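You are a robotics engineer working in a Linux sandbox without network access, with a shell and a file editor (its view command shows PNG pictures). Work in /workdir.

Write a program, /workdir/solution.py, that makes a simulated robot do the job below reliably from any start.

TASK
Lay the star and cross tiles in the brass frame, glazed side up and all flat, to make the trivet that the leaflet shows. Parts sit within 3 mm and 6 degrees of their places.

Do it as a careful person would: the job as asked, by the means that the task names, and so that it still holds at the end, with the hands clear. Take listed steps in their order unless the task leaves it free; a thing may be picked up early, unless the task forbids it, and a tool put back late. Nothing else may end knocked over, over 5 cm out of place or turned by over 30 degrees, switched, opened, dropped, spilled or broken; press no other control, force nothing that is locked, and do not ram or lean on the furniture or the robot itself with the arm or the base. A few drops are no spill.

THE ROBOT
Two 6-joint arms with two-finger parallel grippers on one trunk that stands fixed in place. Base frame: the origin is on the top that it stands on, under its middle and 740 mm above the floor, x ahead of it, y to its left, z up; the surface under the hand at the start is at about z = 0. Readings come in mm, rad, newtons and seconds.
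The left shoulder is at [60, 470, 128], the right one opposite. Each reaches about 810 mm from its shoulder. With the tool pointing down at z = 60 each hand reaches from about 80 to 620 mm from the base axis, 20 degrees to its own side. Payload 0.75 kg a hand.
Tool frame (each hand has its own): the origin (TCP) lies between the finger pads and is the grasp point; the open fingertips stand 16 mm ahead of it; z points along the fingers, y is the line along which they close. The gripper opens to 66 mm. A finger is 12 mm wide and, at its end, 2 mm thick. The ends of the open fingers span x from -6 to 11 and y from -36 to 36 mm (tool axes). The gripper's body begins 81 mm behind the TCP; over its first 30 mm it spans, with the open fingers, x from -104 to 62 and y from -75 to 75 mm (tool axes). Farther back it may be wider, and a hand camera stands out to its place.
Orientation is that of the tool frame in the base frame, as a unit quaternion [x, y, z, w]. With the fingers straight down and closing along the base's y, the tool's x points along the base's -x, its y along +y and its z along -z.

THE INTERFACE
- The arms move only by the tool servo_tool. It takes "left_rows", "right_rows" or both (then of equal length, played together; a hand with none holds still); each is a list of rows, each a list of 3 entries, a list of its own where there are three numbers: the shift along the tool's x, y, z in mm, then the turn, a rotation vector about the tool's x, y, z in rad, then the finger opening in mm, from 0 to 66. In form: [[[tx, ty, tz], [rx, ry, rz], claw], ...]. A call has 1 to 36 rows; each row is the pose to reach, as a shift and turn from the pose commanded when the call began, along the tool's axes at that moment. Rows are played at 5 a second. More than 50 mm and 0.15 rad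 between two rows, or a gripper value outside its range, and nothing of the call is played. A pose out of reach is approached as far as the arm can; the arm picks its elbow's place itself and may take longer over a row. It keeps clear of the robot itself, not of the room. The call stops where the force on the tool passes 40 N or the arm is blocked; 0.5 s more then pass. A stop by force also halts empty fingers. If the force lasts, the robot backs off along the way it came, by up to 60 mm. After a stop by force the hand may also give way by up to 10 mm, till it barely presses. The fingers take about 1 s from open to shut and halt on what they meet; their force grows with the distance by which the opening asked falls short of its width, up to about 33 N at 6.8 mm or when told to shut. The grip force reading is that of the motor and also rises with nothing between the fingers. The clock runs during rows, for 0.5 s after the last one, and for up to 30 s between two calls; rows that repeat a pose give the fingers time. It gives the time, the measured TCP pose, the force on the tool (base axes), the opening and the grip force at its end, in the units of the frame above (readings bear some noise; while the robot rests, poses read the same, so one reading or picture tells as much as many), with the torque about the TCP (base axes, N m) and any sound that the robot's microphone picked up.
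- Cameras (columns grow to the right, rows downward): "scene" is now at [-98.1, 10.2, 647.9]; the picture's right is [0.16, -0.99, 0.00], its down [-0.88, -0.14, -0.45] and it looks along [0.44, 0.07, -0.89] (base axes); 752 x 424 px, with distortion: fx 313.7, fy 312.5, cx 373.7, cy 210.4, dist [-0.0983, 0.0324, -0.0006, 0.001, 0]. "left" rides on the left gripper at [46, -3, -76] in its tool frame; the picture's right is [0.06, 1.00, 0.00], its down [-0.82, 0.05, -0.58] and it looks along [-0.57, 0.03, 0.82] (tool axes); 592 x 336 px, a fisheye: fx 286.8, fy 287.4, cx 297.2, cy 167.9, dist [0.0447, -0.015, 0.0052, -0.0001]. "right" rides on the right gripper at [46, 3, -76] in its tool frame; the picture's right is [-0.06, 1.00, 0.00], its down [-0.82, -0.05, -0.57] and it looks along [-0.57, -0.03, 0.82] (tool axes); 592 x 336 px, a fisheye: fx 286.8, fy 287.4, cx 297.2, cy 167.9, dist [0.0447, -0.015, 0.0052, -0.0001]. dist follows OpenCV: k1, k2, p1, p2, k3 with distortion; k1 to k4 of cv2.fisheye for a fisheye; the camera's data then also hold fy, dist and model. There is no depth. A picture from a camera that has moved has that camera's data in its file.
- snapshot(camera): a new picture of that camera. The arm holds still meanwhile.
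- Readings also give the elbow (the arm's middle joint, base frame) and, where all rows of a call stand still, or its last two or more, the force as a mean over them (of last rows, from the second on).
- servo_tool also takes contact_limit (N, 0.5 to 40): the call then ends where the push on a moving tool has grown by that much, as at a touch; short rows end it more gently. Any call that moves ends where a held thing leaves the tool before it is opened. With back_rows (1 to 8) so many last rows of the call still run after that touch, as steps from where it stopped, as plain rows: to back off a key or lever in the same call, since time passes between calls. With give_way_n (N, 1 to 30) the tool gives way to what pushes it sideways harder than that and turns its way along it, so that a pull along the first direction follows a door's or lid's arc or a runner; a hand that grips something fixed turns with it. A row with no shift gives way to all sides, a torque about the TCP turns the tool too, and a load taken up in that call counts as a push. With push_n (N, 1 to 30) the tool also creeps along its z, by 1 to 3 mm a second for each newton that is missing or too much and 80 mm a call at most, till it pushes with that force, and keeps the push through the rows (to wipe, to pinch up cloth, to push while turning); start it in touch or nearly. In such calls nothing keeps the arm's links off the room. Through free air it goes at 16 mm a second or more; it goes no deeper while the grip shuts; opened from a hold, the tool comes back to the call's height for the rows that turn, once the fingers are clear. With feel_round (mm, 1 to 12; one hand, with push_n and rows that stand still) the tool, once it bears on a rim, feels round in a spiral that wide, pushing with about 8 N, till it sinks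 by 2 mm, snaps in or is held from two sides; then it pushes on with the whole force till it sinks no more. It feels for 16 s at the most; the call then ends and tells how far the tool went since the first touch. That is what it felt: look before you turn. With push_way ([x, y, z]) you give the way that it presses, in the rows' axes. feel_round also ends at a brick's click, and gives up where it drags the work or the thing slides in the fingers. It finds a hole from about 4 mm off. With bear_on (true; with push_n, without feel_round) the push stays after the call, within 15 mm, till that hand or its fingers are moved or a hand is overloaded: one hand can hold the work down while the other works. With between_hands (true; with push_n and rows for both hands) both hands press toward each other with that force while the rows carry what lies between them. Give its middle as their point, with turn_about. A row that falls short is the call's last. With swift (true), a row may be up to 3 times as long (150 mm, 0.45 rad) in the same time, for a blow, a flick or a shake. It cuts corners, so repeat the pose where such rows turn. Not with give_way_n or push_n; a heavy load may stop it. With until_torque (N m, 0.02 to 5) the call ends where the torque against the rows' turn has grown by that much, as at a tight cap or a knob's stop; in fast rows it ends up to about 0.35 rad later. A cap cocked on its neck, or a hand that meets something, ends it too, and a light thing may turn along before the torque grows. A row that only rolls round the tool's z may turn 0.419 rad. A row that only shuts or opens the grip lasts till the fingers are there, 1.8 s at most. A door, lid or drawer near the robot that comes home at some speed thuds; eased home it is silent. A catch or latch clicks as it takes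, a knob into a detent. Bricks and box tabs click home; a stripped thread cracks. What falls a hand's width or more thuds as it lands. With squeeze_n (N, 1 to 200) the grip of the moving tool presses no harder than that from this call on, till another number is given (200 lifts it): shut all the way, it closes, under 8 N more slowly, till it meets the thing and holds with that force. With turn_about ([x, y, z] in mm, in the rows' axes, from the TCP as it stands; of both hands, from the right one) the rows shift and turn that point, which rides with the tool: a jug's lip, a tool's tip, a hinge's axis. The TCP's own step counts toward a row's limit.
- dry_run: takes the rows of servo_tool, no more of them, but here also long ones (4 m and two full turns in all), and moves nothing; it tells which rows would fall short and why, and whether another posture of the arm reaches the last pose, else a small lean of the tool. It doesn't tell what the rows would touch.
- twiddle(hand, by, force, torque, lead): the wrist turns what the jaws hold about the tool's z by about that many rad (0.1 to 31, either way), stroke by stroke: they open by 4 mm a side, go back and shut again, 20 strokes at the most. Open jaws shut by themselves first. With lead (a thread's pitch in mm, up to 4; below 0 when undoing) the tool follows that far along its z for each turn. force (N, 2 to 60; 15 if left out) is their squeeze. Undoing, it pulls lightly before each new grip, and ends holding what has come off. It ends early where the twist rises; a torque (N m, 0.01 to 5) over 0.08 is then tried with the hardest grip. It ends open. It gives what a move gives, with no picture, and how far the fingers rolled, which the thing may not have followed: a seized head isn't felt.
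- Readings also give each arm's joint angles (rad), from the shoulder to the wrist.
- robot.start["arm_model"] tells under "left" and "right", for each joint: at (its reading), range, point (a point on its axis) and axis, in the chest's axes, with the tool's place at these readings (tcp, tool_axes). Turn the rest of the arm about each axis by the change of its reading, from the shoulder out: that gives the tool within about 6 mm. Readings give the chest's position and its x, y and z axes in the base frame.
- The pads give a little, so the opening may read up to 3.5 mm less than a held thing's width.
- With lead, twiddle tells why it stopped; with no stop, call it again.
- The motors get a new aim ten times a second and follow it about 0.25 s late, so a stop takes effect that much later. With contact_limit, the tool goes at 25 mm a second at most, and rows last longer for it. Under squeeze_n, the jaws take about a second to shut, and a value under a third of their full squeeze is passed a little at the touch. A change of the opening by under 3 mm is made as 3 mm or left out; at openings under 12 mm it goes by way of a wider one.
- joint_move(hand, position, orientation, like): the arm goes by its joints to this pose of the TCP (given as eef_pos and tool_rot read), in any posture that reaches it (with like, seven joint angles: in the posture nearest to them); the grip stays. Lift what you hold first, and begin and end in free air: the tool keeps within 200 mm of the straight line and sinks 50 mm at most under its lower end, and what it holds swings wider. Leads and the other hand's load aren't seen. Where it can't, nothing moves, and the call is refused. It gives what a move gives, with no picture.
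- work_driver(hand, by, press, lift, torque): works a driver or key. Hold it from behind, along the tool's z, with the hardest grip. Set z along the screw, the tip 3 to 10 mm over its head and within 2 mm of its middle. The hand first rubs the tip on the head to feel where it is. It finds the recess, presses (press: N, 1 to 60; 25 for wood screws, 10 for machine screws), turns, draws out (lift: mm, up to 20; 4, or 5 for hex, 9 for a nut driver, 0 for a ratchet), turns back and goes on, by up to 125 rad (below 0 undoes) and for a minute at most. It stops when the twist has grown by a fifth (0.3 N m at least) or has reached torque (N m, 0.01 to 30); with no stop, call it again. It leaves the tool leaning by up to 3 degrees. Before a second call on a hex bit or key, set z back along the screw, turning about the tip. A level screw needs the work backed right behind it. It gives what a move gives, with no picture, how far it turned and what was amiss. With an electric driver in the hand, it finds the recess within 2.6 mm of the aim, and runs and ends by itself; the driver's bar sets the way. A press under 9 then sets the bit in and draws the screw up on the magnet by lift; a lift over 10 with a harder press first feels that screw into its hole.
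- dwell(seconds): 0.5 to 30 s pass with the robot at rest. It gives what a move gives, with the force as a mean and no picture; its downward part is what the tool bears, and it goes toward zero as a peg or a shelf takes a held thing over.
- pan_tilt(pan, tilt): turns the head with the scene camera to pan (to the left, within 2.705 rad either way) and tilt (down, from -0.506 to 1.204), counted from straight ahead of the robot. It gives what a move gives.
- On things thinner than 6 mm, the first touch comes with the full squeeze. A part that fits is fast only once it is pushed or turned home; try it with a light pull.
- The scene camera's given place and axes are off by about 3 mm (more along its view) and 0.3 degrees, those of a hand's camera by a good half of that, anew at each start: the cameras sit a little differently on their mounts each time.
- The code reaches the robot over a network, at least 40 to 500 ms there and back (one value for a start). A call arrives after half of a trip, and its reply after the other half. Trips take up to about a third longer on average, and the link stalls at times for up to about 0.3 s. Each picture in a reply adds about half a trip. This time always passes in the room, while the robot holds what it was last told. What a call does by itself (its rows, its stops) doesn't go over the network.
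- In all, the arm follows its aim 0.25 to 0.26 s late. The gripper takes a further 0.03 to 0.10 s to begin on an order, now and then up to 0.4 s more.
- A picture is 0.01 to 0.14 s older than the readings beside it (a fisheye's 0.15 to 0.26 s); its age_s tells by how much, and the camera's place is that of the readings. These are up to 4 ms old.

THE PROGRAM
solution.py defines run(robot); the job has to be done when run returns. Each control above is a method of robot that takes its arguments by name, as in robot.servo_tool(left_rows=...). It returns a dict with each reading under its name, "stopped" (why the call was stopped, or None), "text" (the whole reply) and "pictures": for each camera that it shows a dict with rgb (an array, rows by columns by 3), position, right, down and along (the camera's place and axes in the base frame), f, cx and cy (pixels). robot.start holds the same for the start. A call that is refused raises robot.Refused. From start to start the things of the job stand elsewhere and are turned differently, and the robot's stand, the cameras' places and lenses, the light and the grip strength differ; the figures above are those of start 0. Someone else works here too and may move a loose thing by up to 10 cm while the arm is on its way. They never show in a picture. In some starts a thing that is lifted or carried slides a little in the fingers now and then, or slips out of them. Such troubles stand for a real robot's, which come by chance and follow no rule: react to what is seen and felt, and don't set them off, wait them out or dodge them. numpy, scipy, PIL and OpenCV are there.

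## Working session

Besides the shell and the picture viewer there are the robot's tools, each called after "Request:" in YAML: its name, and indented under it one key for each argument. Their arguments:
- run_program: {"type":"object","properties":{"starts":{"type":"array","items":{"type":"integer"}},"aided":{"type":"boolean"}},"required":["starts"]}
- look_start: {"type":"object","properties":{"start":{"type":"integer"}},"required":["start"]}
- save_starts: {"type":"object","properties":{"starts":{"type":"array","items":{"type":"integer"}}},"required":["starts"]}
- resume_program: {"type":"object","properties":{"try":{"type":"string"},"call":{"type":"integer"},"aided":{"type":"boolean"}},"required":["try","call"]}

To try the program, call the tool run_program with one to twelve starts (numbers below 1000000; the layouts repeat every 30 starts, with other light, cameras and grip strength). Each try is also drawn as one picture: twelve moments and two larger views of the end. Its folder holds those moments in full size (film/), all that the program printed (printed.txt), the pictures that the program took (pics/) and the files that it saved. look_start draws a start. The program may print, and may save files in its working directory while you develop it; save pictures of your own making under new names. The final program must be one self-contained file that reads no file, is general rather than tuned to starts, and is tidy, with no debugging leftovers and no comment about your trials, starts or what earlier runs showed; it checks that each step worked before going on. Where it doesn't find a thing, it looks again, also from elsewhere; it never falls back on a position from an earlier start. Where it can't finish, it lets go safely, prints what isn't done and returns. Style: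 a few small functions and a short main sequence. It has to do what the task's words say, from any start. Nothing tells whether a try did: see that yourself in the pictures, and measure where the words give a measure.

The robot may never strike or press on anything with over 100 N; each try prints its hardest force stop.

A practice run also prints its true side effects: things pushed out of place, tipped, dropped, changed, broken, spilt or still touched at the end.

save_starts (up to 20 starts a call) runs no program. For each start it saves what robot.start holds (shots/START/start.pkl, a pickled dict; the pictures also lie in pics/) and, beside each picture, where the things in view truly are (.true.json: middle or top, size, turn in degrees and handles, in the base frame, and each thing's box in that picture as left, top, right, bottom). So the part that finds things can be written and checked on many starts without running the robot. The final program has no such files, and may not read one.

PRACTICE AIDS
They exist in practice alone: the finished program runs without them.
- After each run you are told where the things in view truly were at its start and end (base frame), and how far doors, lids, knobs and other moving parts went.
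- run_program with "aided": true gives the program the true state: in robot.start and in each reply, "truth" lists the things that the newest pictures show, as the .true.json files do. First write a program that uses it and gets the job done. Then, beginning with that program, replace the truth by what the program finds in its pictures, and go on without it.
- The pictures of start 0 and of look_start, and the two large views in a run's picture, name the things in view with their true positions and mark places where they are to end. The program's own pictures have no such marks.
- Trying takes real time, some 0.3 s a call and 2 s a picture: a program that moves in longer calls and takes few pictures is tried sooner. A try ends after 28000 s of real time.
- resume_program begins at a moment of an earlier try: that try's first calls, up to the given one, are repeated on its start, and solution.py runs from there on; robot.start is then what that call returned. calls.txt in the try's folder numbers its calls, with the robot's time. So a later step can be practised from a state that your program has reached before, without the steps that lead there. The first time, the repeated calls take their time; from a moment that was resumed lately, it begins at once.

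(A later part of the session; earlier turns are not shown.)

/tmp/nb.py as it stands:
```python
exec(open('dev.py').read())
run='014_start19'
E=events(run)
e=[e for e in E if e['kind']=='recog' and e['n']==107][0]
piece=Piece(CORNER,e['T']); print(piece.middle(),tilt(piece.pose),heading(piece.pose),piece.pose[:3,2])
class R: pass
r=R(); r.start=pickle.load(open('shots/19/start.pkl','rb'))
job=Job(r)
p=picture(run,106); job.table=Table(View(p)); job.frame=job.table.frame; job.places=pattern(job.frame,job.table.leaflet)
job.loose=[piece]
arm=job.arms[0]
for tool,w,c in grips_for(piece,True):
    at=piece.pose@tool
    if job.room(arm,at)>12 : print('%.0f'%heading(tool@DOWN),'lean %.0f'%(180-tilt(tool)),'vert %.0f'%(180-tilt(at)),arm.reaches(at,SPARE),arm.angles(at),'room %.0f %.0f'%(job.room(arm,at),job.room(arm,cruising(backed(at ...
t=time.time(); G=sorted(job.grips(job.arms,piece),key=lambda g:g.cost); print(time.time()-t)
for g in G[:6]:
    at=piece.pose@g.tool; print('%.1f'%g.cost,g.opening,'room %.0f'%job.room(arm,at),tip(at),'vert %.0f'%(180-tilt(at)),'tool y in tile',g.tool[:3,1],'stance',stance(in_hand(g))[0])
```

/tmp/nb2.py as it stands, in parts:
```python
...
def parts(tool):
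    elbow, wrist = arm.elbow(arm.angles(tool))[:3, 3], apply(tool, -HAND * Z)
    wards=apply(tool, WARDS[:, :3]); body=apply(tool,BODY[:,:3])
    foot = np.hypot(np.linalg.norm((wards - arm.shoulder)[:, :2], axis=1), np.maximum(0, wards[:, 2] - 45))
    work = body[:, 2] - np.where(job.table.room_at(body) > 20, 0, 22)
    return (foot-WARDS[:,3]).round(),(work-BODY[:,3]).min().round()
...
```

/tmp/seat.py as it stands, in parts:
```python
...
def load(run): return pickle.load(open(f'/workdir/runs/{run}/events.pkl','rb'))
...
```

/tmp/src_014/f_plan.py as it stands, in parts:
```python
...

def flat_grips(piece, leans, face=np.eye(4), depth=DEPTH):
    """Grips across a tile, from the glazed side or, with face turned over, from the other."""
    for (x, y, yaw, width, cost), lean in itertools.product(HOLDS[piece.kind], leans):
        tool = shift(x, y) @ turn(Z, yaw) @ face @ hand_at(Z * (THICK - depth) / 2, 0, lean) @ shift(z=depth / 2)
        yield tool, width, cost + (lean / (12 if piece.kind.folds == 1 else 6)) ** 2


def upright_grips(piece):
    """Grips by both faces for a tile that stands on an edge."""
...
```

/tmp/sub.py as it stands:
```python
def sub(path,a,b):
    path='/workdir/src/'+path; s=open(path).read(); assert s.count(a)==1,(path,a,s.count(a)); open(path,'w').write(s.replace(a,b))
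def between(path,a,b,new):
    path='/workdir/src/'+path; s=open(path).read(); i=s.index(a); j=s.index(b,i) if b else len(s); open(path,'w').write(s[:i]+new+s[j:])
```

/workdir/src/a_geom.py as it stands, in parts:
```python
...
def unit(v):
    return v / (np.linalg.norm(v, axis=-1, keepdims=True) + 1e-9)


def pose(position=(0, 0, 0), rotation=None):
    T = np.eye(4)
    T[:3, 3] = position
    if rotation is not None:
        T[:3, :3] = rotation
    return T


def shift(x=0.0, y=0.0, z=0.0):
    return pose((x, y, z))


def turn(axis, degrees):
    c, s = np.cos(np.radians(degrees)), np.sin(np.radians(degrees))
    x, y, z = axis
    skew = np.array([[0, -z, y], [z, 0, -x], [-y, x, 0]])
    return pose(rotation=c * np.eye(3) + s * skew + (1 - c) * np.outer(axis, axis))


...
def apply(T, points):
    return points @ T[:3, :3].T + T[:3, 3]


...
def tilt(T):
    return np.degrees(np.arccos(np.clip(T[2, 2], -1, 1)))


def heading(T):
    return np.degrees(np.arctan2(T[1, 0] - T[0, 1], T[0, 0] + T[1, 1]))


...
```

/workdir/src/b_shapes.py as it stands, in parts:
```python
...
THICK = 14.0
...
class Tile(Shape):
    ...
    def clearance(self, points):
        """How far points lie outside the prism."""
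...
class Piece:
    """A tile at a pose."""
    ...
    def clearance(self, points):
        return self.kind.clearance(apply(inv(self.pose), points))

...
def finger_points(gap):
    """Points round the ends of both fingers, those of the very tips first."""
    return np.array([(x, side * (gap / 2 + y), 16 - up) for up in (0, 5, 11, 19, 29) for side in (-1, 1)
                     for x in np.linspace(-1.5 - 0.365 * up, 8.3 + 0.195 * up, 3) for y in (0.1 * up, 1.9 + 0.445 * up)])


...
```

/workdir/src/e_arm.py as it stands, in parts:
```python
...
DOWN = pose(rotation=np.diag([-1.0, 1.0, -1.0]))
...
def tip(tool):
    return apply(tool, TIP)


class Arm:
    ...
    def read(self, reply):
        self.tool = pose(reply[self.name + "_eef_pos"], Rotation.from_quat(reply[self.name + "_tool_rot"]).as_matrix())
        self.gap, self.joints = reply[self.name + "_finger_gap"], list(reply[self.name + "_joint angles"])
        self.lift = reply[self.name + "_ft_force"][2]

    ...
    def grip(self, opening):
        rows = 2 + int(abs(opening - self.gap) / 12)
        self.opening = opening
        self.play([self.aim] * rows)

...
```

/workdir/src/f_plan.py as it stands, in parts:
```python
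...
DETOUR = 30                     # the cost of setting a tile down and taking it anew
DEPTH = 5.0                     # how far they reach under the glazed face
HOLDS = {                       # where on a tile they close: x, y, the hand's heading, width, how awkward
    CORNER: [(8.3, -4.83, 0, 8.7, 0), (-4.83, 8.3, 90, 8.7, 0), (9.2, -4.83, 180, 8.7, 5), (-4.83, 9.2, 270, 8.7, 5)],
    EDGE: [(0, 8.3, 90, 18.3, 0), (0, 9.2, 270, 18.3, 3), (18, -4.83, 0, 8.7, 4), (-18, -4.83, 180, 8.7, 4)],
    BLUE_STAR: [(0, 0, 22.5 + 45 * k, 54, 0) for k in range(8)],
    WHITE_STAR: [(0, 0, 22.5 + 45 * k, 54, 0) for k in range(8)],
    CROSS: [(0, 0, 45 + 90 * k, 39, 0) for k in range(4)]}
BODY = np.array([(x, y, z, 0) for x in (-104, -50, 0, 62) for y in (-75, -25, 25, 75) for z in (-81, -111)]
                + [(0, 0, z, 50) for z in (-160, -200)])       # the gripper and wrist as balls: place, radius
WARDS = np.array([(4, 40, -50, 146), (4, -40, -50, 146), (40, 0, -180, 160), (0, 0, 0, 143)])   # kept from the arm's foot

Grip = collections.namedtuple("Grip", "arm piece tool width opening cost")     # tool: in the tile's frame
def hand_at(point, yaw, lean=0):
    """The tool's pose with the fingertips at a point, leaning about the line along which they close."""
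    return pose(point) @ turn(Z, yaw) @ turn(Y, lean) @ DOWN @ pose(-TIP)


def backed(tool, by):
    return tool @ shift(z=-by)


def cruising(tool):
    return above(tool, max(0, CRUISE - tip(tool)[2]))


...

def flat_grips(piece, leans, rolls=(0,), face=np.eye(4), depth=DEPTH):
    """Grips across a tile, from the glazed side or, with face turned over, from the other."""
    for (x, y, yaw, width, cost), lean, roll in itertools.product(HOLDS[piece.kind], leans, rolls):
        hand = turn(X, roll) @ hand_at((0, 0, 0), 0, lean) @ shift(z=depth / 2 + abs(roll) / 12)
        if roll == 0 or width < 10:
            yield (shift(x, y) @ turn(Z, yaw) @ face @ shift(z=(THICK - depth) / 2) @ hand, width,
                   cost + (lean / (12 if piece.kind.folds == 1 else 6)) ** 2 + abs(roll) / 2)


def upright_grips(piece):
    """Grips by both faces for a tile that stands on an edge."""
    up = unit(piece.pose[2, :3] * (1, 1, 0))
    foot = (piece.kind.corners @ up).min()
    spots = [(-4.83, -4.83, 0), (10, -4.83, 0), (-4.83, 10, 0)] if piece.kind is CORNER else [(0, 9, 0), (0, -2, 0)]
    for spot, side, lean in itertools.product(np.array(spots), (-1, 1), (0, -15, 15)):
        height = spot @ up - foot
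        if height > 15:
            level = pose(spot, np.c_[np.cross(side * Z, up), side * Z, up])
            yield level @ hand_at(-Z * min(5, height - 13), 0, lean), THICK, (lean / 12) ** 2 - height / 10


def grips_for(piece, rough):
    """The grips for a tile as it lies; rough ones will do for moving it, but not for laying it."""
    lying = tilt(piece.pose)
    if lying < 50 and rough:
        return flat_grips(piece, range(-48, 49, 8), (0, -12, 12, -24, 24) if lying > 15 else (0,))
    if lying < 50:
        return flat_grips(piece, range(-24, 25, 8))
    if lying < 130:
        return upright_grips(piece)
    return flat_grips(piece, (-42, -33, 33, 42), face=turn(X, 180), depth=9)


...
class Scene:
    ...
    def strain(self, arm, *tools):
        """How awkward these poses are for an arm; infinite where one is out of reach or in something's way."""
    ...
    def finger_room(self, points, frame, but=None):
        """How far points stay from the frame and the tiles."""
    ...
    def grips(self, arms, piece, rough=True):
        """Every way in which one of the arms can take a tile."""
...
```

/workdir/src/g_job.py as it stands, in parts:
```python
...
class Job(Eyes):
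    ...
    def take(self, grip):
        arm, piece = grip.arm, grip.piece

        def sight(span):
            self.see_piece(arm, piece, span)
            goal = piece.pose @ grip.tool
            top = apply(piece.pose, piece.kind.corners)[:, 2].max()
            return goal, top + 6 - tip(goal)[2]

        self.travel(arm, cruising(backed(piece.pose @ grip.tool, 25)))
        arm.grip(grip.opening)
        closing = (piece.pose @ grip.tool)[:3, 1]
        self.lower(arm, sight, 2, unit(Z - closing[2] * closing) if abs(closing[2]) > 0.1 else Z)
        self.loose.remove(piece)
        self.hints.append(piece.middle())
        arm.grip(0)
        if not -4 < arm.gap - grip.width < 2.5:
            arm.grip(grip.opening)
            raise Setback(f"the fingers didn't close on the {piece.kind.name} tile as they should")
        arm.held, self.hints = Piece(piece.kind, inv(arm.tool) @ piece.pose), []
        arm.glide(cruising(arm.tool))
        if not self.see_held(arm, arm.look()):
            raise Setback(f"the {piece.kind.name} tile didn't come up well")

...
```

```bash
cd /workdir && export OMP_NUM_THREADS=1 OPENBLAS_NUM_THREADS=1 && cat > /tmp/sc3.py <<'EOF'
exec(open('dev.py').read())
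from scipy.optimize import least_squares
S=[s for s in pickle.load(open('/tmp/sc.pkl','rb')) if s[0]>=1 and s[3]<12]
Ts=np.array([pose(unit(tip(s[1])*(1,1,0))*s[3])@s[1] for s in S])
def world(c): return np.einsum('nij,kj->nki',Ts[:,:3,:3],c)+Ts[:,None,:3,3]
rng=np.random.default_rng(int(sys.argv[1]))
def model(p,K):
    b,s=p[:2],p[2:].reshape(K,4)
    W=world(s[:,:3])
    d=np.hypot(np.hypot(W[...,0]-b[1],W[...,1]),np.maximum(0,W[...,2]-b[0]))
    return d-s[:,3]
best={}
init=np.array([[2,36,-8,135],[-2,41,-77,157],[3,-37,-1,132],[91,-1,-80,95],[-112,1,-126,138],[-2,-36,-78,161],[0,0,-180,150],[0,0,10,130]],float)
for K in (4,5,6,8):
    for trial in range(5):
        s=init[:K]+rng.normal(0,8,(K,4)) if trial<2 and K>=6 else init[rng.permutation(8)[:K]]+rng.normal(0,8,(K,4))
        p=np.r_[39,0,s.ravel()]
        for soft in (5,2,0.7):
            f=lambda p:np.r_[-soft*np.log(np.exp(-np.clip(model(p,K),-100,300)/soft).sum(1)),p*1e-3]
            p=least_squares(f,p,loss='soft_l1',f_scale=3,max_nfev=25).x
        e=model(p,K).min(1); sc=np.abs(e).mean()
        if sc<best.get(K,(99,))[0]: best[K]=(sc,p,e)
    sc,p,e=best[K]; print(K,'%.2f'%sc,np.percentile(e,[0,1,10,50,90,99,100]).round(1),p[:2].round()); use=np.bincount(model(p,K).argmin(1),minlength=K)
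    print('   ',[(x.round().astype(int).tolist(),int(u)) for x,u in zip(p[2:].reshape(K,4),use) if u],flush=True)
EOF
timeout 550 python3 /tmp/sc3.py 1 2>&1 | tail -30; cat /tmp/sc.py | head -40
```

```text
4 5.54 [-26.6 -15.5  -8.1   0.1   8.3  27.8  43.1] [25.  7.]
    [([2, 32, 0, 133], 240), ([-2, -35, -69, 161], 570), ([116, 2, -76, 70], 77), ([-3, 35, -80, 162], 404)]
5 5.17 [-28.4 -16.   -8.1  -0.    7.7  23.1  34.1] [24.  6.]
    [([-1, 38, -74, 158], 403), ([1, 30, 5, 132], 213), ([117, 2, -75, 70], 78), ([-80, -2, -147, 162], 40), ([-1, -36, -67, 160], 557)]
6 4.52 [-24.9 -15.7  -7.6   0.    6.8  11.3  16.9] [23.  7.]
    [([-2, 37, -77, 159], 378), ([112, 2, -75, 74], 84), ([-130, 5, -131, 132], 26), ([3, 38, -3, 129], 216), ([-2, -34, -77, 161], 429), ([4, -36, 12, 125], 158)]
8 4.35 [-29.6 -14.9  -7.1   0.    6.5  11.1  16.9] [23.  7.]
    [([113, 2, -75, 74], 84), ([22, -53, -29, 119], 113), ([-1, 38, -76, 159], 375), ([-4, -33, -80, 163], 357), ([2, -35, 20, 122], 112), ([-26, 2, -139, 182], 17), ([-137, 5, -129, 128], 20), ([3, 38, -2, 129], 213)]
exec(open('dev.py').read())
from collections import Counter
D=sum((pickle.load(open(f'runs/017_start{s}/dry.pkl','rb')) for s in (19,5,20)),[])
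why=Counter();S=[]
for name,poses,op,txt in D:
    m=re.search(r'\(row (\d+): ([^;]*);.*?short by (\S+) mm and (\S+) rad',txt)
    why[m[2] if m else txt[:40]]+=1
    if m and 'body' in m[2]:
        k=int(m[1])-1; sh=np.array([60,470 if name=='left' else -470,0])
        T=pose(-sh)@poses[k]
        if name=='right': F=np.diag([1,-1,1,1.]); T=F@T@F
        S.append((k-5,T,op,float(m[3]),float(m[4]),name))
print(why)
print(Counter(s[0] for s in S).most_common(40))
print(np.percentile([s[3] for s in S],[0,10,50,90,100]))
for d in D[:6]: print(d[3][:300])
pickle.dump(S,open('/tmp/sc.pkl','wb'))
```

```bash
cd /workdir && export OMP_NUM_THREADS=1 OPENBLAS_NUM_THREADS=1 && cat exp/sub.py && python3 - <<'EOF'
import sys; sys.path.insert(0,'exp')
from sub import *
sub('f_plan.py' if False else 'src/f_plan.py','''WARDS = np.array([(4, 40, -50, 146), (4, -40, -50, 146), (40, 0, -180, 160), (0, 0, 0, 143)])   # kept from the arm's foot
''','''WARDS = np.array([(-2, 36, -77, 160), (-2, -36, -77, 160), (3, 37, 4, 127), (3, -37, 4, 127),
                  (112, 0, -75, 74), (-130, 0, -131, 132)])     # the balls that an arm keeps off its own foot
''')
sub('src/f_plan.py','''        foot = np.hypot(np.linalg.norm((wards - arm.shoulder)[:, :2], axis=1), np.maximum(0, wards[:, 2] - 45))
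''','''        foot = np.hypot(np.linalg.norm((wards - arm.shoulder - 7 * X)[:, :2], axis=1), np.maximum(0, wards[:, 2] - 23))
''')
EOF
python3 build.py exp/trace.py; python3 /tmp/nb.py; cat /tmp/nb2.py
```

```text
def sub(path,a,b):
    path='/workdir/src/'+path; s=open(path).read(); assert s.count(a)==1,(path,a,s.count(a)); open(path,'w').write(s.replace(a,b))
def between(path,a,b,new):
    path='/workdir/src/'+path; s=open(path).read(); i=s.index(a); j=s.index(b,i) if b else len(s); open(path,'w').write(s[:i]+new+s[j:])
1559 lines
[192.52 428.47   3.21] 33.86654931547249 128.81214828894497 [-0.56 -0.04  0.83]
0.08925271034240723
exec(open('/tmp/nb.py').read().split('for tool,w,c')[0])
def parts(tool):
    elbow, wrist = arm.elbow(arm.angles(tool))[:3, 3], apply(tool, -HAND * Z)
    wards=apply(tool, WARDS[:, :3]); body=apply(tool,BODY[:,:3])
    foot = np.hypot(np.linalg.norm((wards - arm.shoulder)[:, :2], axis=1), np.maximum(0, wards[:, 2] - 45))
    work = body[:, 2] - np.where(job.table.room_at(body) > 20, 0, 22)
    return (foot-WARDS[:,3]).round(),(work-BODY[:,3]).min().round()
L=[]
for (x,y,yaw,w,c) in HOLDS[CORNER]:
  for lean in range(-48,49,8):
    for roll in (0,-12,12,-24,24,-36,36):
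        at=piece.pose@shift(x,y)@turn(Z,yaw)@shift(z=4.5)@turn(X,roll)@hand_at((0,0,0),0,lean)@shift(z=2.5+abs(roll)/12)
        L.append((job.room(arm,at),yaw,lean,roll,at))
for r,yaw,lean,roll,at in sorted(L,key=lambda l:-l[0])[:14]:
    print('%.0f'%r,yaw,lean,roll,'vert %.0f'%(180-tilt(at)),arm.reaches(at,SPARE),arm.reaches(at),arm.angles(at),*parts(at),tip(at))Traceback (most recent call last):
  File "<stdin>", line 3, in <module>
  File "/workdir/exp/sub.py", line 2, in sub
    path='/workdir/src/'+path; s=open(path).read(); assert s.count(a)==1,(path,a,s.count(a)); open(path,'w').write(s.replace(a,b))
                                 ~~~~^^^^^^
FileNotFoundError: [Errno 2] No such file or directory: '/workdir/src/src/f_plan.py'
```

```bash
cd /workdir && export OMP_NUM_THREADS=1 OPENBLAS_NUM_THREADS=1 && python3 - <<'EOF'
import sys; sys.path.insert(0,'exp')
from sub import *
sub('f_plan.py','''WARDS = np.array([(4, 40, -50, 146), (4, -40, -50, 146), (40, 0, -180, 160), (0, 0, 0, 143)])   # kept from the arm's foot
''','''WARDS = np.array([(-2, 36, -77, 160), (-2, -36, -77, 160), (3, 37, 4, 127), (3, -37, 4, 127),
                  (112, 0, -75, 74), (-130, 0, -131, 132)])     # the balls that an arm keeps off its own foot
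''')
sub('f_plan.py','''        foot = np.hypot(np.linalg.norm((wards - arm.shoulder)[:, :2], axis=1), np.maximum(0, wards[:, 2] - 45))
''','''        foot = np.hypot(np.linalg.norm((wards - arm.shoulder - 7 * X)[:, :2], axis=1), np.maximum(0, wards[:, 2] - 23))
''')
EOF
sed -i 's/(wards - arm.shoulder)\[/(wards - arm.shoulder - 7*X)[/; s/wards\[:, 2\] - 45/wards[:, 2] - 23/' /tmp/nb2.py
python3 build.py exp/trace.py; python3 /tmp/nb.py; python3 /tmp/nb2.py
```

```text
1560 lines
[192.52 428.47   3.21] 33.86654931547249 128.81214828894497 [-0.56 -0.04  0.83]
0.09213733673095703
[192.52 428.47   3.21] 33.86654931547249 128.81214828894497 [-0.56 -0.04  0.83]
6 0 -48 0 vert 38 True True [-0.86 -0.05  2.6   0.43  1.17  2.68] [ -3.  21.  -5.  27. 183.  37.] 6.0 [196.24 438.21   9.59]
4 0 -48 12 vert 33 False True [-0.73 -0.09  2.58  0.35  1.15  2.99] [ -2.  28.  -8.  31. 182.  51.] 34.0 [195.87 438.52   8.62]
3 180 40 0 vert 33 True True [-0.89 -0.14  2.66  0.47  1.08 -0.49] [ 19.  -5.  26.  -6.  29. 164.] 3.0 [196.03 438.73   9.18]
3 180 40 -12 vert 26 True True [-0.73 -0.19  2.65  0.37  1.05 -0.14] [ 27.  -4.  30.  -9.  45. 165.] 16.0 [195.72 438.92   8.14]
1 0 -48 24 vert 30 False True [-0.6  -0.08  2.56  0.26  1.15 -2.98] [  1.  36. -11.  34. 180.  67.] 39.0 [195.26 438.67   7.66]
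1 0 -40 12 vert 26 False False [-0.73 -0.21  2.66  0.36  1.06  3.01] [-11.  21.  -9.  30. 177.  37.] 47.0 [196.2  438.22   8.42]
1 180 48 -24 vert 30 True True [-0.6  -0.06  2.54  0.26  1.14  0.16] [ 40.   7.  34. -11.  73. 171.] 11.0 [194.78 439.38   7.38]
0 0 -40 24 vert 22 False True [-0.55 -0.21  2.63  0.24  1.06 -2.92] [ -7.  29. -12.  34. 177.  54.] 48.0 [195.61 438.22   7.39]
0 180 40 -24 vert 22 True True [-0.56 -0.18  2.61  0.24  1.05  0.21] [ 34.  -0.  34. -12.  62. 166.] 30.0 [195.13 438.93   7.11]
-1 180 32 -24 vert 14 True True [-0.51 -0.3   2.68  0.21  0.95  0.29] [ 27.  -8.  33. -13.  51. 159.] 48.0 [195.49 438.45   6.92]
-1 0 -48 36 vert 30 True True [-0.48 -0.04  2.51  0.18  1.18 -2.68] [  6.  42. -13.  36. 178.  84.] 31.0 [194.39 438.69   6.81]
-1 180 32 -12 vert 20 True True [-0.72 -0.32  2.72  0.38  0.96 -0.12] [ 19. -13.  30. -10.  33. 157.] 33.0 [196.05 438.59   8.  ]
-1 180 48 -36 vert 30 True True [-0.49 -0.02  2.5   0.17  1.17  0.45] [ 46.  10.  36. -13.  89. 170.] 7.0 [193.92 439.39   6.53]
-1 0 -40 0 vert 33 True True [-0.9  -0.17  2.68  0.47  1.09  2.65] [-13.  13.  -6.  26. 178.  21.] 35.0 [196.5  438.02   9.47]
```

```bash
cd /workdir && cat dev.py | head -80; python3 - <<'EOF'
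import json,glob
for f in glob.glob('shots/19/*scene*.true.json')+glob.glob('shots/19/pics/*scene*.true.json'):
    d=json.load(open(f))
    print(f)
    for t in (d if isinstance(d,list) else d.get('things',d)):
        print(str(t)[:260])
EOF
```

```text
import pickle,sys,glob,os,time
for f in sorted(glob.glob('/workdir/src/[a-y]_*.py')): exec(compile(open(f).read(),f,'exec'))
np.set_printoptions(precision=2,suppress=True,linewidth=200)
def rd(h,r): return pose(r[h+'_eef_pos'],Rotation.from_quat(r[h+'_tool_rot']).as_matrix())
def campose(p):
    return pose(p['position'],Rotation.from_matrix(np.array([p['right'],p['down'],p['along']]).T).as_matrix())
def snaps(path):
    D=pickle.load(open(path,'rb'));S=[];last={}
    for e in D['log']:
        if e['kind']!='snap': last[e['hand']]=e; continue
        p=list(e['r']['pictures'].values())[0]; h=e['hand']
        if h!='scene': S.append(dict(h=h,pic=p,r=last[h]['r'],cmd=last[h]['cmd'],gap=last[h]['r'][h+'_finger_gap'],tile=e.get('tile')))
    return S,D['truth']
def overlay(view,items,centre=None,half=110,z=3,clear=False):
    im=np.clip(view.rgb[:,:,::-1],0,255).astype(np.uint8).copy()
    if clear: im[view.clear==0]=im[view.clear==0]//2+np.array([60,0,60],np.uint8)
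    if centre is None: x0=y0=0; sub=im
    else:
        x0,y0=int(centre[0])-half,int(centre[1])-half
        sub=cv2.copyMakeBorder(im,600,600,600,600,cv2.BORDER_CONSTANT)[y0+600:y0+600+2*half,x0+600:x0+600+2*half]
    sub=cv2.resize(sub,None,fx=z,fy=z,interpolation=cv2.INTER_CUBIC)
    for sh,T in items:
        o=Outline(view,sh,T)
        if len(o.edges)<1: continue
        off,cl=o.search(view,2)
        for p,f,c in zip(o.pixels,off,cl):
            u=((p-(x0,y0)+.5)*z-.5)*16
            cv2.circle(sub,(int(u[0]),int(u[1])),12,(0,255,0) if c>.3 and abs(f)<.8 else (0,0,255),-1,cv2.LINE_AA,4)
    return sub
def grid(ims,cols,out):
    h=max(i.shape[0] for i in ims); w=max(i.shape[1] for i in ims); rows=(len(ims)+cols-1)//cols
    M=np.zeros((rows*h,cols*w,3),np.uint8)
    for k,i in enumerate(ims): M[k//cols*h:k//cols*h+i.shape[0],k%cols*w:k%cols*w+i.shape[1]]=i
    cv2.imwrite(out,M)
def label(im,s,y=14): cv2.putText(im,s,(3,y),0,0.45,(0,0,0),3); cv2.putText(im,s,(3,y),0,0.45,(255,255,255),1); return im
KIND={'black corner tile':CORNER,'teal edge tile':EDGE,'blue star tile':BLUE_STAR,'white star tile':WHITE_STAR,'yellow cross tile':CROSS}
def truepose(t):
    sh=KIND[t['name']]; mid=(sh.outline.max(0)+sh.outline.min(0))/2
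    return pose(t['centre'])@turn(Z,t['yaw'])@shift(-mid[0],-mid[1])
MOUNT0={'left':twist([46.44,-2.85,-76.19,-.48988,-.46076,1.45911]),'right':twist([46.55,2.84,-76.15,-.46799,-.49781,1.57491])}
def rays(view,px):
    u=cv2.fisheye.undistortPoints(np.array(px,float).reshape(-1,1,2),np.array([[view.focal[0],0,view.centre[0]],[0,view.focal[1],view.centre[1]],[0,0,1]]),np.array(view.dist)).reshape(-1,2)
    return unit(np.c_[u,np.ones(len(u))])@view.place[:3,:3].T
def mount_of(st,h,pic=None):
    pic=pic or pickle.load(open(f'/workdir/shots/{st}/start.pkl','rb'))['pictures'][h]
    return inv(fit(View(pic,MOUNT0[h]),Fingers(66),np.eye(4),(16,12,8,5,3,2,2),slack=(2,2,2,.002,.002,.002)))@MOUNT0[h]
def views(path,st):
    S,truth=snaps(path);M={h:mount_of(st,h) for h in('left','right')}
    for s in S:
        tool=campose(s['pic'])@inv(MOUNT0[s['h']]);v=View(s['pic'],tool@M[s['h']])
        v=covered(v,[apply(tool,p) for p in Fingers(s['gap']).hulls],3);s['v']=v;s['tool']=tool
    return S,truth
import json
def alltruth(st):
    T={}
    for f in glob.glob(f'/workdir/shots/{st%30}/pics/*.true.json'):
        d=json.load(open(f))
        for t in d if isinstance(d,list) else d['things']: T[tuple(t['centre'])]=t
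    return list(T.values())
def events(run): return pickle.load(open(f'/workdir/runs/{run}/events.pkl','rb'))
SHAPES={**{k.name:k for k in TILES},**{k.name+' face':k.face for k in TILES},'frame':Shape(FRAME,(8,5,3))}
def picture(run,n):
    f=sorted(glob.glob(f'/workdir/runs/{run}/pics/*.png'),key=lambda p:int(os.path.basename(p).split('_')[0]))
    f=[p for p in f if not os.path.basename(p).startswith('000')][n-1]
    d=json.load(open(f[:-4]+'.json')); d['rgb']=cv2.imread(f)[:,:,::-1]; return d
def eview(run,e):
    v=View(picture(run,e['n']),e['place']); v.clear=np.unpackbits(e['clear']).reshape(v.clear.shape); return v
def show(run,e,T=None,half=70,z=3):
    v=eview(run,e); T=e['T'] if T is None else T; sh=eshape(v,e); fr=e['shape']=='frame'
    im=overlay(v,[(sh,T)],None if fr else v.project(T[:3,3]),half,1 if fr else z,True)
    return label(im,'p%d %s %.2f'%(e['n'],e['shape'],support(v,sh,T)[0]))
import re
def handview(run,n,M={}):
    p=picture(run,n); f=sorted(glob.glob(f'/workdir/runs/{run}/pics/*.png'),key=lambda p:int(os.path.basename(p).split('_')[0]))
    h=[x for x in f if not os.path.basename(x).startswith('000')][n-1].split('_')[-1][:-4]
    if (run,h) not in M:
        d=json.load(open(f'/workdir/runs/{run}/pics/000_{h}.json')); d['rgb']=cv2.imread(f'/workdir/runs/{run}/pics/000_{h}.png')[:,:,::-1]; M[run,h]=mount_of(0,h,d)
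    tool=campose(p)@inv(MOUNT0[h])
    return covered(View(p,tool@M[run,h]),[apply(tool,q) for q in Fingers(66).hulls],3)
def episodes(run):
shots/19/pics/000_scene.true.json
{'name': 'brass trivet frame', 'centre': [317.0, 19.0, 10.0], 'size': [160.0, 160.0, 19.0], 'yaw': 166.0, 'tilt': 0, 'foot_top_z': [0.0, 19.0], 'box': [328, 149, 420, 229]}
{'name': 'black corner tile', 'centre': [190.0, 416.0, 5.0], 'size': [31.0, 31.0, 14.0], 'yaw': 129.0, 'tilt': 34, 'foot_top_z': [-13.0, 23.0], 'box': [173, 222, 194, 235]}
{'name': 'teal edge tile', 'centre': [381.0, 359.0, 16.0], 'size': [64.0, 32.0, 14.0], 'yaw': -8.0, 'tilt': 0, 'foot_top_z': [9.0, 23.0], 'box': [223, 147, 242, 170]}
{'name': 'blue star tile', 'centre': [294.0, 441.0, 14.0], 'size': [65.0, 65.0, 14.0], 'yaw': -145.0, 'tilt': 13, 'foot_top_z': [-3.0, 30.0], 'box': [171, 176, 199, 203]}
{'name': 'black corner tile', 'centre': [410.0, -389.0, 0.0], 'size': [31.0, 31.0, 14.0], 'yaw': -94.0, 'tilt': 90, 'foot_top_z': [-22.0, 22.0], 'box': [542, 156, 560, 166]}
{'name': 'teal edge tile', 'centre': [402.0, -237.0, 16.0], 'size': [64.0, 32.0, 14.0], 'yaw': -57.0, 'tilt': 0, 'foot_top_z': [9.0, 23.0], 'box': [483, 152, 505, 170]}
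{'name': 'white star tile', 'centre': [411.0, 440.0, 14.0], 'size': [65.0, 65.0, 14.0], 'yaw': -45.0, 'tilt': 14, 'foot_top_z': [-4.0, 32.0], 'box': [188, 136, 213, 160]}
{'name': 'black corner tile', 'centre': [352.0, 271.0, 16.0], 'size': [31.0, 31.0, 14.0], 'yaw': -109.0, 'tilt': 0, 'foot_top_z': [9.0, 23.0], 'box': [254, 161, 267, 177]}
{'name': 'teal edge tile', 'centre': [243.0, 334.0, 16.0], 'size': [64.0, 32.0, 14.0], 'yaw': 103.0, 'tilt': 0, 'foot_top_z': [9.0, 23.0], 'box': [210, 200, 240, 217]}
{'name': 'blue star tile', 'centre': [180.0, -147.0, 16.0], 'size': [65.0, 65.0, 14.0], 'yaw': -98.0, 'tilt': 17, 'foot_top_z': [-2.0, 33.0], 'box': [440, 232, 474, 263]}
{'name': 'black corner tile', 'centre': [398.0, -141.0, 16.0], 'size': [31.0, 31.0, 14.0], 'yaw': -118.0, 'tilt': 0, 'foot_top_z': [9.0, 23.0], 'box': [438, 150, 452, 167]}
{'name': 'teal edge tile', 'centre': [258.0, -186.0, 16.0], 'size': [64.0, 32.0, 14.0], 'yaw': 105.0, 'tilt': 0, 'foot_top_z': [9.0, 23.0], 'box': [456, 202, 486, 220]}
{'name': 'white star tile', 'centre': [279.0, -382.0, 16.0], 'size': [65.0, 65.0, 14.0], 'yaw': 68.0, 'tilt': 0, 'foot_top_z': [9.0, 23.0], 'box': [548, 194, 579, 222]}
{'name': 'yellow cross tile', 'centre': [220.0, 195.0, 16.0], 'size': [65.0, 65.0, 14.0], 'yaw': -25.0, 'tilt': 0, 'foot_top_z': [9.0, 23.0], 'box': [274, 209, 301, 236]}
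{'name': 'trivet leaflet', 'centre': [581.0, 66.0, 133.0], 'size': [420.0, 193.0, 265.0], 'yaw': -88.0, 'tilt': 0, 'foot_top_z': [0.0, 265.0], 'box': [255, -10, 450, 133]}
{'name': 'red felt board', 'centre': [288.0, -257.0, 5.0], 'size': [280.0, 220.0, 9.0], 'yaw': -92.0, 'tilt': 0, 'foot_top_z': [0.0, 9.0], 'box': [438, 159, 577, 259]}
```

```bash
cd /workdir && export OMP_NUM_THREADS=1 OPENBLAS_NUM_THREADS=1 && python3 - <<'EOF'
import sys; sys.path.insert(0,'exp')
from sub import *
between('f_plan.py','def flat_grips','def upright_grips','''def flat_grips(piece, leans, skews=(0,), face=np.eye(4), depth=DEPTH):
    """Grips across a tile, from the glazed side or, with face turned over, from the other. A skew one turns the tile."""
    for (x, y, yaw, width, cost), lean, skew in itertools.product(HOLDS[piece.kind], leans, skews):
        hand = hand_at((0, 0, (THICK - depth) / 2), 0, lean) @ shift(z=depth / 2)
        if skew == 0 or width < 10:
            yield (shift(x, y) @ turn(Z, yaw + skew) @ face @ hand, width,
                   cost + (lean / (12 if piece.kind.folds == 1 else 6)) ** 2 + abs(skew) / 3)


''')
sub('f_plan.py','(0, -12, 12, -24, 24) if lying > 15 else (0,))','(0, -18, 18, -36, 36))')
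EOF
python3 build.py exp/trace.py; python3 /tmp/nb.py
```

```text
1560 lines
[192.52 428.47   3.21] 33.86654931547249 128.81214828894497 [-0.56 -0.04  0.83]
18 lean 48 vert 28 True [-0.65 -0.14  2.59  0.29  1.12  2.73] room 18 35 strain 5.0 c 22.0
36 lean 48 vert 19 True [-0.42 -0.21  2.61  0.13  1.06  2.82] room 24 46 strain 3.5 c 28.0
36 lean 40 vert 13 True [-0.47 -0.34  2.69  0.17  0.98  2.76] room 16 42 strain 6.0 c 23.1
54 lean 48 vert 14 True [-0.28 -0.25  2.63 -0.08  1.01  2.86] room 14 34 strain 6.6 c 28.0
-144 lean 32 vert 11 True [-0.51 -0.43  2.75  0.23  0.88 -0.45] room 14 37 strain 6.6 c 24.1
-162 lean 40 vert 23 True [-0.68 -0.23  2.66  0.34  1.02 -0.45] room 16 31 strain 5.4 c 22.1
-144 lean 40 vert 13 True [-0.45 -0.31  2.67  0.18  0.96 -0.37] room 23 41 strain 3.6 c 28.1
-162 lean 48 vert 28 True [-0.64 -0.11  2.58  0.3   1.11 -0.41] room 13 35 strain 6.2 c 27.0
-144 lean 48 vert 19 True [-0.41 -0.19  2.59  0.14  1.05 -0.32] room 24 45 strain 3.0 c 33.0
-126 lean 40 vert 6 True [-0.32 -0.35  2.69 -0.03  0.9  -0.36] room 13 30 strain 6.8 c 28.1
-126 lean 48 vert 14 True [-0.27 -0.23  2.61 -0.08  1.   -0.27] room 14 34 strain 6.0 c 33.0
0.0784907341003418
```

```bash
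cd /workdir && export OMP_NUM_THREADS=1 OPENBLAS_NUM_THREADS=1 && cat > /tmp/nb3.py <<'EOF'
exec(open('/tmp/nb.py').read().split('for tool,w,c')[0])
for tool,w,c in grips_for(piece,True):
    at=piece.pose@tool
    s=job.strain(arm,at,cruising(backed(at,25)))
    if s<np.inf:
        print('%.0f'%heading(tool@DOWN),'lean %.0f'%(180-tilt(tool)),'%.1f'%s,[ '%.1f'%piece.clearance(apply(at,finger_points(w+sp))).min() for sp in (8,14,22,30,40)],'%.1f'%job.finger_room(apply(at,finger_points(w+14)),job.frame,piece), apply(at,finger_points(w+14))[:,2].min())
EOF
python3 /tmp/nb3.py
```

```text
[192.52 428.47   3.21] 33.86654931547249 128.81214828894497 [-0.56 -0.04  0.83]
18 lean 48 5.0 ['-2.0', '-2.0', '-2.7', '-2.8', '-0.6'] 262.5 3.294709571680645
36 lean 48 3.5 ['-3.2', '-3.7', '-3.5', '-3.8', '-2.0'] 266.9 5.444082998058796
36 lean 40 6.0 ['-3.5', '-3.4', '-3.2', '-4.3', '-1.4'] 267.1 6.03261923877638
54 lean 48 6.6 ['-3.2', '-3.7', '-3.5', '-3.8', '-2.0'] 252.1 5.88652388678776
-144 lean 32 6.6 ['-3.3', '-3.6', '-3.4', '-4.0', '-1.8'] 268.0 6.341242899679841
-162 lean 40 5.4 ['-1.7', '-1.7', '-2.7', '-2.9', '-0.8'] 262.2 3.538458358494779
-144 lean 40 3.6 ['-3.1', '-3.8', '-3.6', '-4.1', '-2.3'] 267.9 5.748086361957526
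-162 lean 48 6.2 ['-3.4', '-2.8', '-2.4', '-2.5', '-0.5'] 262.5 3.010176694861798
-144 lean 48 3.0 ['-2.9', '-4.1', '-3.9', '-3.9', '-2.9'] 267.8 5.159550121239949
-126 lean 40 6.8 ['-3.1', '-3.8', '-3.6', '-4.1', '-2.3'] 251.7 6.0849704300668
-126 lean 48 6.0 ['-2.9', '-4.1', '-3.9', '-3.9', '-2.9'] 252.7 5.473513250727137
```

```bash
cd /workdir && export OMP_NUM_THREADS=1 OPENBLAS_NUM_THREADS=1 && python3 - <<'EOF'
import sys; sys.path.insert(0,'exp')
from sub import *
between('f_plan.py','def flat_grips','def upright_grips','''def flat_grips(piece, leans, face=np.eye(4), depth=DEPTH):
    """Grips across a tile, from the glazed side or, with face turned over, from the other."""
    for (x, y, yaw, width, cost), lean in itertools.product(HOLDS[piece.kind], leans):
        hand = hand_at((0, 0, (THICK - depth) / 2), 0, lean) @ shift(z=depth / 2)
        yield shift(x, y) @ turn(Z, yaw) @ face @ hand, width, cost + (lean / (12 if piece.kind.folds == 1 else 6)) ** 2


''')
between('f_plan.py','    if lying < 50 and rough','    if lying < 130','''    if lying < 50:
        return flat_grips(piece, range(-48, 49, 8) if rough else range(-24, 25, 8))
''')
sub('f_plan.py','''(-4.83, 9.2, 270, 8.7, 5)],''','''(-4.83, 9.2, 270, 8.7, 5),
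             (6.2, 6.2, 45, 44, DETOUR), (6.2, 6.2, 225, 44, DETOUR)],''')
EOF
python3 build.py exp/trace.py; python3 /tmp/nb.py; cat > /tmp/nb4.py <<'EOF'
exec(open('/tmp/nb.py').read().split('for tool,w,c')[0])
print(CORNER.outline)
for kind in (CORNER,EDGE,BLUE_STAR,CROSS):
  for r in (138,150,165):
    out=[]
    for tl in (0,15,34,-34):
        n=0
        for h in range(0,360,15):
            T=pose(arm.shoulder*(1,1,0)+(0,0,12 if tl==0 else 8))@turn(Z,-20)@shift(r)@turn(Y,-tl)@turn(Z,h)@pose(-kind.middle)
            pc=Piece(kind,T); job.loose=[pc]
            n+=any(job.grips([arm],pc))
        out.append(n)
    print(kind.name,r,out)
EOF
python3 /tmp/nb4.py
```

```text
1557 lines
[192.52 428.47   3.21] 33.86654931547249 128.81214828894497 [-0.56 -0.04  0.83]
45 lean 48 vert 16 True [-0.36 -0.24  2.63  0.03  1.02  2.83] room 13 35 strain 6.7 c 46.0
-135 lean 40 vert 9 True [-0.39 -0.33  2.7   0.07  0.92 -0.37] room 13 32 strain 6.8 c 41.1
-135 lean 48 vert 16 True [-0.35 -0.21  2.62  0.03  1.01 -0.3 ] room 14 36 strain 6.0 c 46.0
0.019651174545288086
48.1 58 room 13 [190.08 428.5    4.7 ] vert 9 tool y in tile [ 0.71 -0.71  0.  ] stance 9.416048205984545
52.6 58 room 14 [189.74 428.52   4.76] vert 16 tool y in tile [ 0.71 -0.71  0.  ] stance 13.0629630561857
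53.3 58 room 13 [189.74 428.52   4.76] vert 16 tool y in tile [-0.71  0.71  0.  ] stance 9.4
[192.52 428.47   3.21] 33.86654931547249 128.81214828894497 [-0.56 -0.04  0.83]
[[-9.17 -9.17]
 [22.13 -9.17]
 [13.46 -0.5 ]
 [-0.5  -0.5 ]
 [-0.5  13.46]
 [-9.17 22.13]]
corner 138 [19, 16, 12, 20]
corner 150 [24, 23, 16, 24]
corner 165 [24, 24, 22, 24]
edge 138 [18, 17, 15, 24]
edge 150 [24, 24, 21, 24]
edge 165 [24, 24, 24, 24]
blue star 138 [24, 16, 16, 24]
blue star 150 [24, 24, 24, 24]
blue star 165 [24, 24, 24, 24]
cross 138 [12, 12, 12, 20]
cross 150 [20, 20, 20, 24]
cross 165 [24, 24, 24, 24]
```

```bash
cd /workdir && export OMP_NUM_THREADS=1 OPENBLAS_NUM_THREADS=1 && python3 - <<'EOF'
import sys; sys.path.insert(0,'exp')
from sub import *
sub('f_plan.py',''',
             (6.2, 6.2, 45, 44, DETOUR), (6.2, 6.2, 225, 44, DETOUR)],''','''],''')
sub('f_plan.py','''def flat_grips(piece, leans, face=np.eye(4), depth=DEPTH):
    """Grips across a tile, from the glazed side or, with face turned over, from the other."""
    for (x, y, yaw, width, cost), lean in itertools.product(HOLDS[piece.kind], leans):
''','''def flat_grips(piece, leans, more=(), face=np.eye(4), depth=DEPTH):
    """Grips across a tile, from the glazed side or, with face turned over, from the other."""
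    for (x, y, yaw, width, cost), lean in itertools.product([*HOLDS[piece.kind], *more], leans):
''')
between('f_plan.py','    if lying < 50:','    if lying < 130','''    if lying < 50 and rough:
        return flat_grips(piece, range(-48, 49, 8), PINCHES if piece.kind is CORNER else ())
    if lying < 50:
        return flat_grips(piece, range(-24, 25, 8))
''')
sub('f_plan.py','''BODY = np.array(''','''PINCHES = [(6.5, 6.5, yaw, 45, DETOUR) for yaw in range(0, 360, 15)]     # a corner tile may turn in these
BODY = np.array(''')
sub('g_job.py','''        if not -4 < arm.gap - grip.width < 2.5:
''','''        if not (grip.width - 4 if grip.cost < DETOUR else 4) < arm.gap < grip.width + 2.5:
''')
EOF
python3 build.py exp/trace.py; python3 /tmp/nb.py | tail -7; python3 /tmp/nb4.py | grep corner; python3 lint.py; cat exp/trace.py
```

```text
1559 lines
0.10489606857299805
46.1 59 room 20 [189.81 428.96   4.54] vert 16 tool y in tile [ 0.5  -0.87  0.  ] stance 9.495082048037995
48.2 59 room 12 [189.73 428.56   4.47] vert 9 tool y in tile [ 0.71 -0.71  0.  ] stance 9.416048205984543
48.5 59 room 15 [189.97 429.33   4.66] vert 25 tool y in tile [ 0.26 -0.97  0.  ] stance 9.559612909852088
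49.1 59 room 12 [189.81 428.96   4.54] vert 16 tool y in tile [-0.5   0.87  0.  ] stance 9.495082048037995
50.8 59 room 21 [189.48 429.04   4.61] vert 22 tool y in tile [ 0.5  -0.87  0.  ] stance 13.771382084022061
51.4 59 room 21 [189.48 429.04   4.61] vert 22 tool y in tile [-0.5   0.87  0.  ] stance 9.4
corner 138 [24, 24, 24, 24]
corner 150 [24, 24, 24, 24]
corner 165 [24, 24, 24, 24]
undefined set()
attrs set()
unused ['__getattr__']
long [721, 1351, 1493, 1520, 1521, 1523, 1524, 1526, 1530, 1531, 1536, 1537, 1538, 1540, 1546, 1547]


# ---- development only
import pickle, time, traceback
np.set_printoptions(precision=1, suppress=True, linewidth=200)
TRACE = dict(n=0, t=0.0, calls=0, truth=None, events=[])
def say(*a): print("%4.0f c%d p%d" % (TRACE["t"], TRACE["calls"], TRACE["n"]), *a, file=TRACE.setdefault("f", open("trace.txt", "a")), flush=True)
CAP = 2300
class TimeUp(Exception): pass
class Spy:
    def __init__(self, robot): self.r = robot; self.start = robot.start; self.Refused = robot.Refused
    def __getattr__(self, name):
        def call(**k):
            if TRACE["t"] > CAP: raise TimeUp()
            r = getattr(self.r, name)(**k); TRACE["calls"] += 1
            TRACE["t"] = r.get("time_s", TRACE["t"]); TRACE["last"] = r if "time_s" in r else TRACE.get("last")
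            if name == "snapshot": TRACE["n"] += 1; TRACE["truth"] = r.get("truth")
            if r.get("stopped"): say("STOPPED", r["stopped"])
            return r
        return call
def brief(T): return "%s h%.1f t%.1f" % (T[:3, 3], heading(T), tilt(T))
def six(T): return "%s %s" % (T[:3, 3], np.degrees(rotvec(T)))
def wrapf(owner, name, after=None, before=None):
    old = owner[name] if isinstance(owner, dict) else getattr(owner, name)
    def new(*a, **k):
        pre = before(*a, **k) if before else None
        t = time.process_time(); r = old(*a, **k)
        if after: after(r, pre, time.process_time() - t, *a, **k)
        return r
    if isinstance(owner, dict): owner[name] = new
    else: setattr(owner, name, new)
def shape_name(s): return getattr(s, "name", None) or next((k.name + " face" for k in TILES if k.face is s), "frame")
def on_reloc(r, pre, dt, view, shape, T, span, *a, **k):
    say("  reloc", shape_name(shape), "share %.2f len %d" % (r[1], support(view, shape, r[0])[1]), "moved", r[0][:3, 3] - T[:3, 3], np.degrees(rotvec(r[0] @ inv(T))), "%.1fs" % dt)
    TRACE["events"].append(dict(kind="reloc", n=TRACE["n"], shape=shape_name(shape), T0=T, T=r[0], share=r[1], place=view.place, clear=np.packbits(view.clear), truth=TRACE["truth"], trivet=TRACE.get("trivet")))
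def on_recog(r, pre, dt, views, *a, **k):
    say("  recog", len(views), TRACE["spot"], r[0] and (r[0].kind.name, r[0].middle(), round(tilt(r[0].pose))), "share %.2f %.1fs" % (r[1], dt))
    if r[0]: TRACE["events"].append(dict(kind="recog", n=TRACE["n"], shape=r[0].kind.name, T=r[0].pose, share=r[1], place=views[-1].place, clear=np.packbits(views[-1].clear), truth=TRACE["truth"]))
def on_glide(r, pre, dt, arm, T):
    say("  glide", arm.name[0], "%.0f" % distance(pre, T), "to", tip(T), "err", tip(arm.tool) - tip(T), np.degrees(rotvec(arm.tool @ inv(T))), "F", np.array(TRACE["last"][arm.name + "_ft_force"]))
    TRACE["events"].append(dict(kind="glide", n=TRACE["n"], arm=arm.name, start=pre, T=T, tool=arm.tool, aim=arm.aim))
wrapf(globals(), "relocate", on_reloc)
wrapf(globals(), "recognise", on_recog)
wrapf(Target, "miss", lambda r, p, dt, t: say("  miss", np.array(r), "release", TRACE.get("release"), "drift", 100 * t.drift / t.sunk))
wrapf(globals(), "trivet", None, lambda v, f, laid, trusted: TRACE.update(trivet=[[(q.kind.name, q.pose) for q in L] for L in (laid, trusted)]))
wrapf(Eyes, "identify", None, lambda j, spot, side: TRACE.update(spot=spot))
wrapf(Eyes, "check", None, lambda j, p: say("CHECK", j.places.index(p)))
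wrapf(Eyes, "adopt", lambda r, p, dt, j, a, q: say("ADOPT", q not in j.loose))
wrapf(Arm, "glide", on_glide, lambda arm, T: arm.tool)
wrapf(Arm, "grip", lambda r, p, dt, arm, o: say("  grip", o, "gap", arm.gap, "force", TRACE["last"][arm.name + "_grasp_force"]))
wrapf(Eyes, "survey", lambda r, p, dt, j: say("SURVEY frame", brief(j.frame), "leaflet", brief(j.table.leaflet), "loose", len(j.loose), "%.1fs" % dt))
wrapf(Job, "take", None, lambda j, g: say("TAKE", g.arm.name, g.piece.kind.name, g.piece.middle(), "tilt %.0f" % tilt(g.piece.pose), "lean %.0f" % (180 - tilt(g.tool)), "w", g.width, "open", g.opening, "cost %.1f" % g.cost))
wrapf(Job, "lay", None, lambda j, g, p: say("LAY", j.places.index(p), "held off", six(g.tool @ g.arm.held.pose)))
wrapf(Job, "set_down", None, lambda j, arm, T: say("SET DOWN", tip(T), "lean %.0f" % (180 - tilt(T)), "tile tilt %.0f" % tilt(T @ arm.held.pose)))
wrapf(Job, "topple", None, lambda *a: say("TOPPLE"))
wrapf(Job, "nudge", None, lambda j, p: say("NUDGE", j.places.index(p), six(j.offset(p))))
wrapf(Job, "release_height", lambda r, *a: TRACE.update(release=r))
wrapf(Job, "free_spot", lambda r, p, dt, *a: say("  free spot %.1f %.1fs" % (r[0], dt)))
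wrapf(Eyes, "see_laid", lambda r, p, dt, j, arm, view, place: say("  seat", j.places.index(place), r, six(j.offset(place))))
wrapf(Arm, "push", lambda r, p, dt, arm, by: say("  push", by, "moved", tip(arm.tool) - p, "F", np.array(TRACE["last"][arm.name + "_ft_force"])), lambda arm, by: tip(arm.tool))
wrapf(Job, "undone", lambda r, p, dt, j: say("FINAL", " ".join("%.1f" % np.linalg.norm(j.offset(q)[:3, 3]) for q in j.places if q in j.laid)))
_init = Setback.__init__
Setback.__init__ = lambda self, text: (say("SETBACK", text), Exception.__init__(self, text))[1]
_run = run
def run(robot):
    try:
        _run(Spy(robot))
    except TimeUp:
        say("TIME UP"); print("TIME UP")
    except Exception:
        say(traceback.format_exc()); raise
    finally:
        pickle.dump(TRACE["events"], open("events.pkl", "wb"))
```

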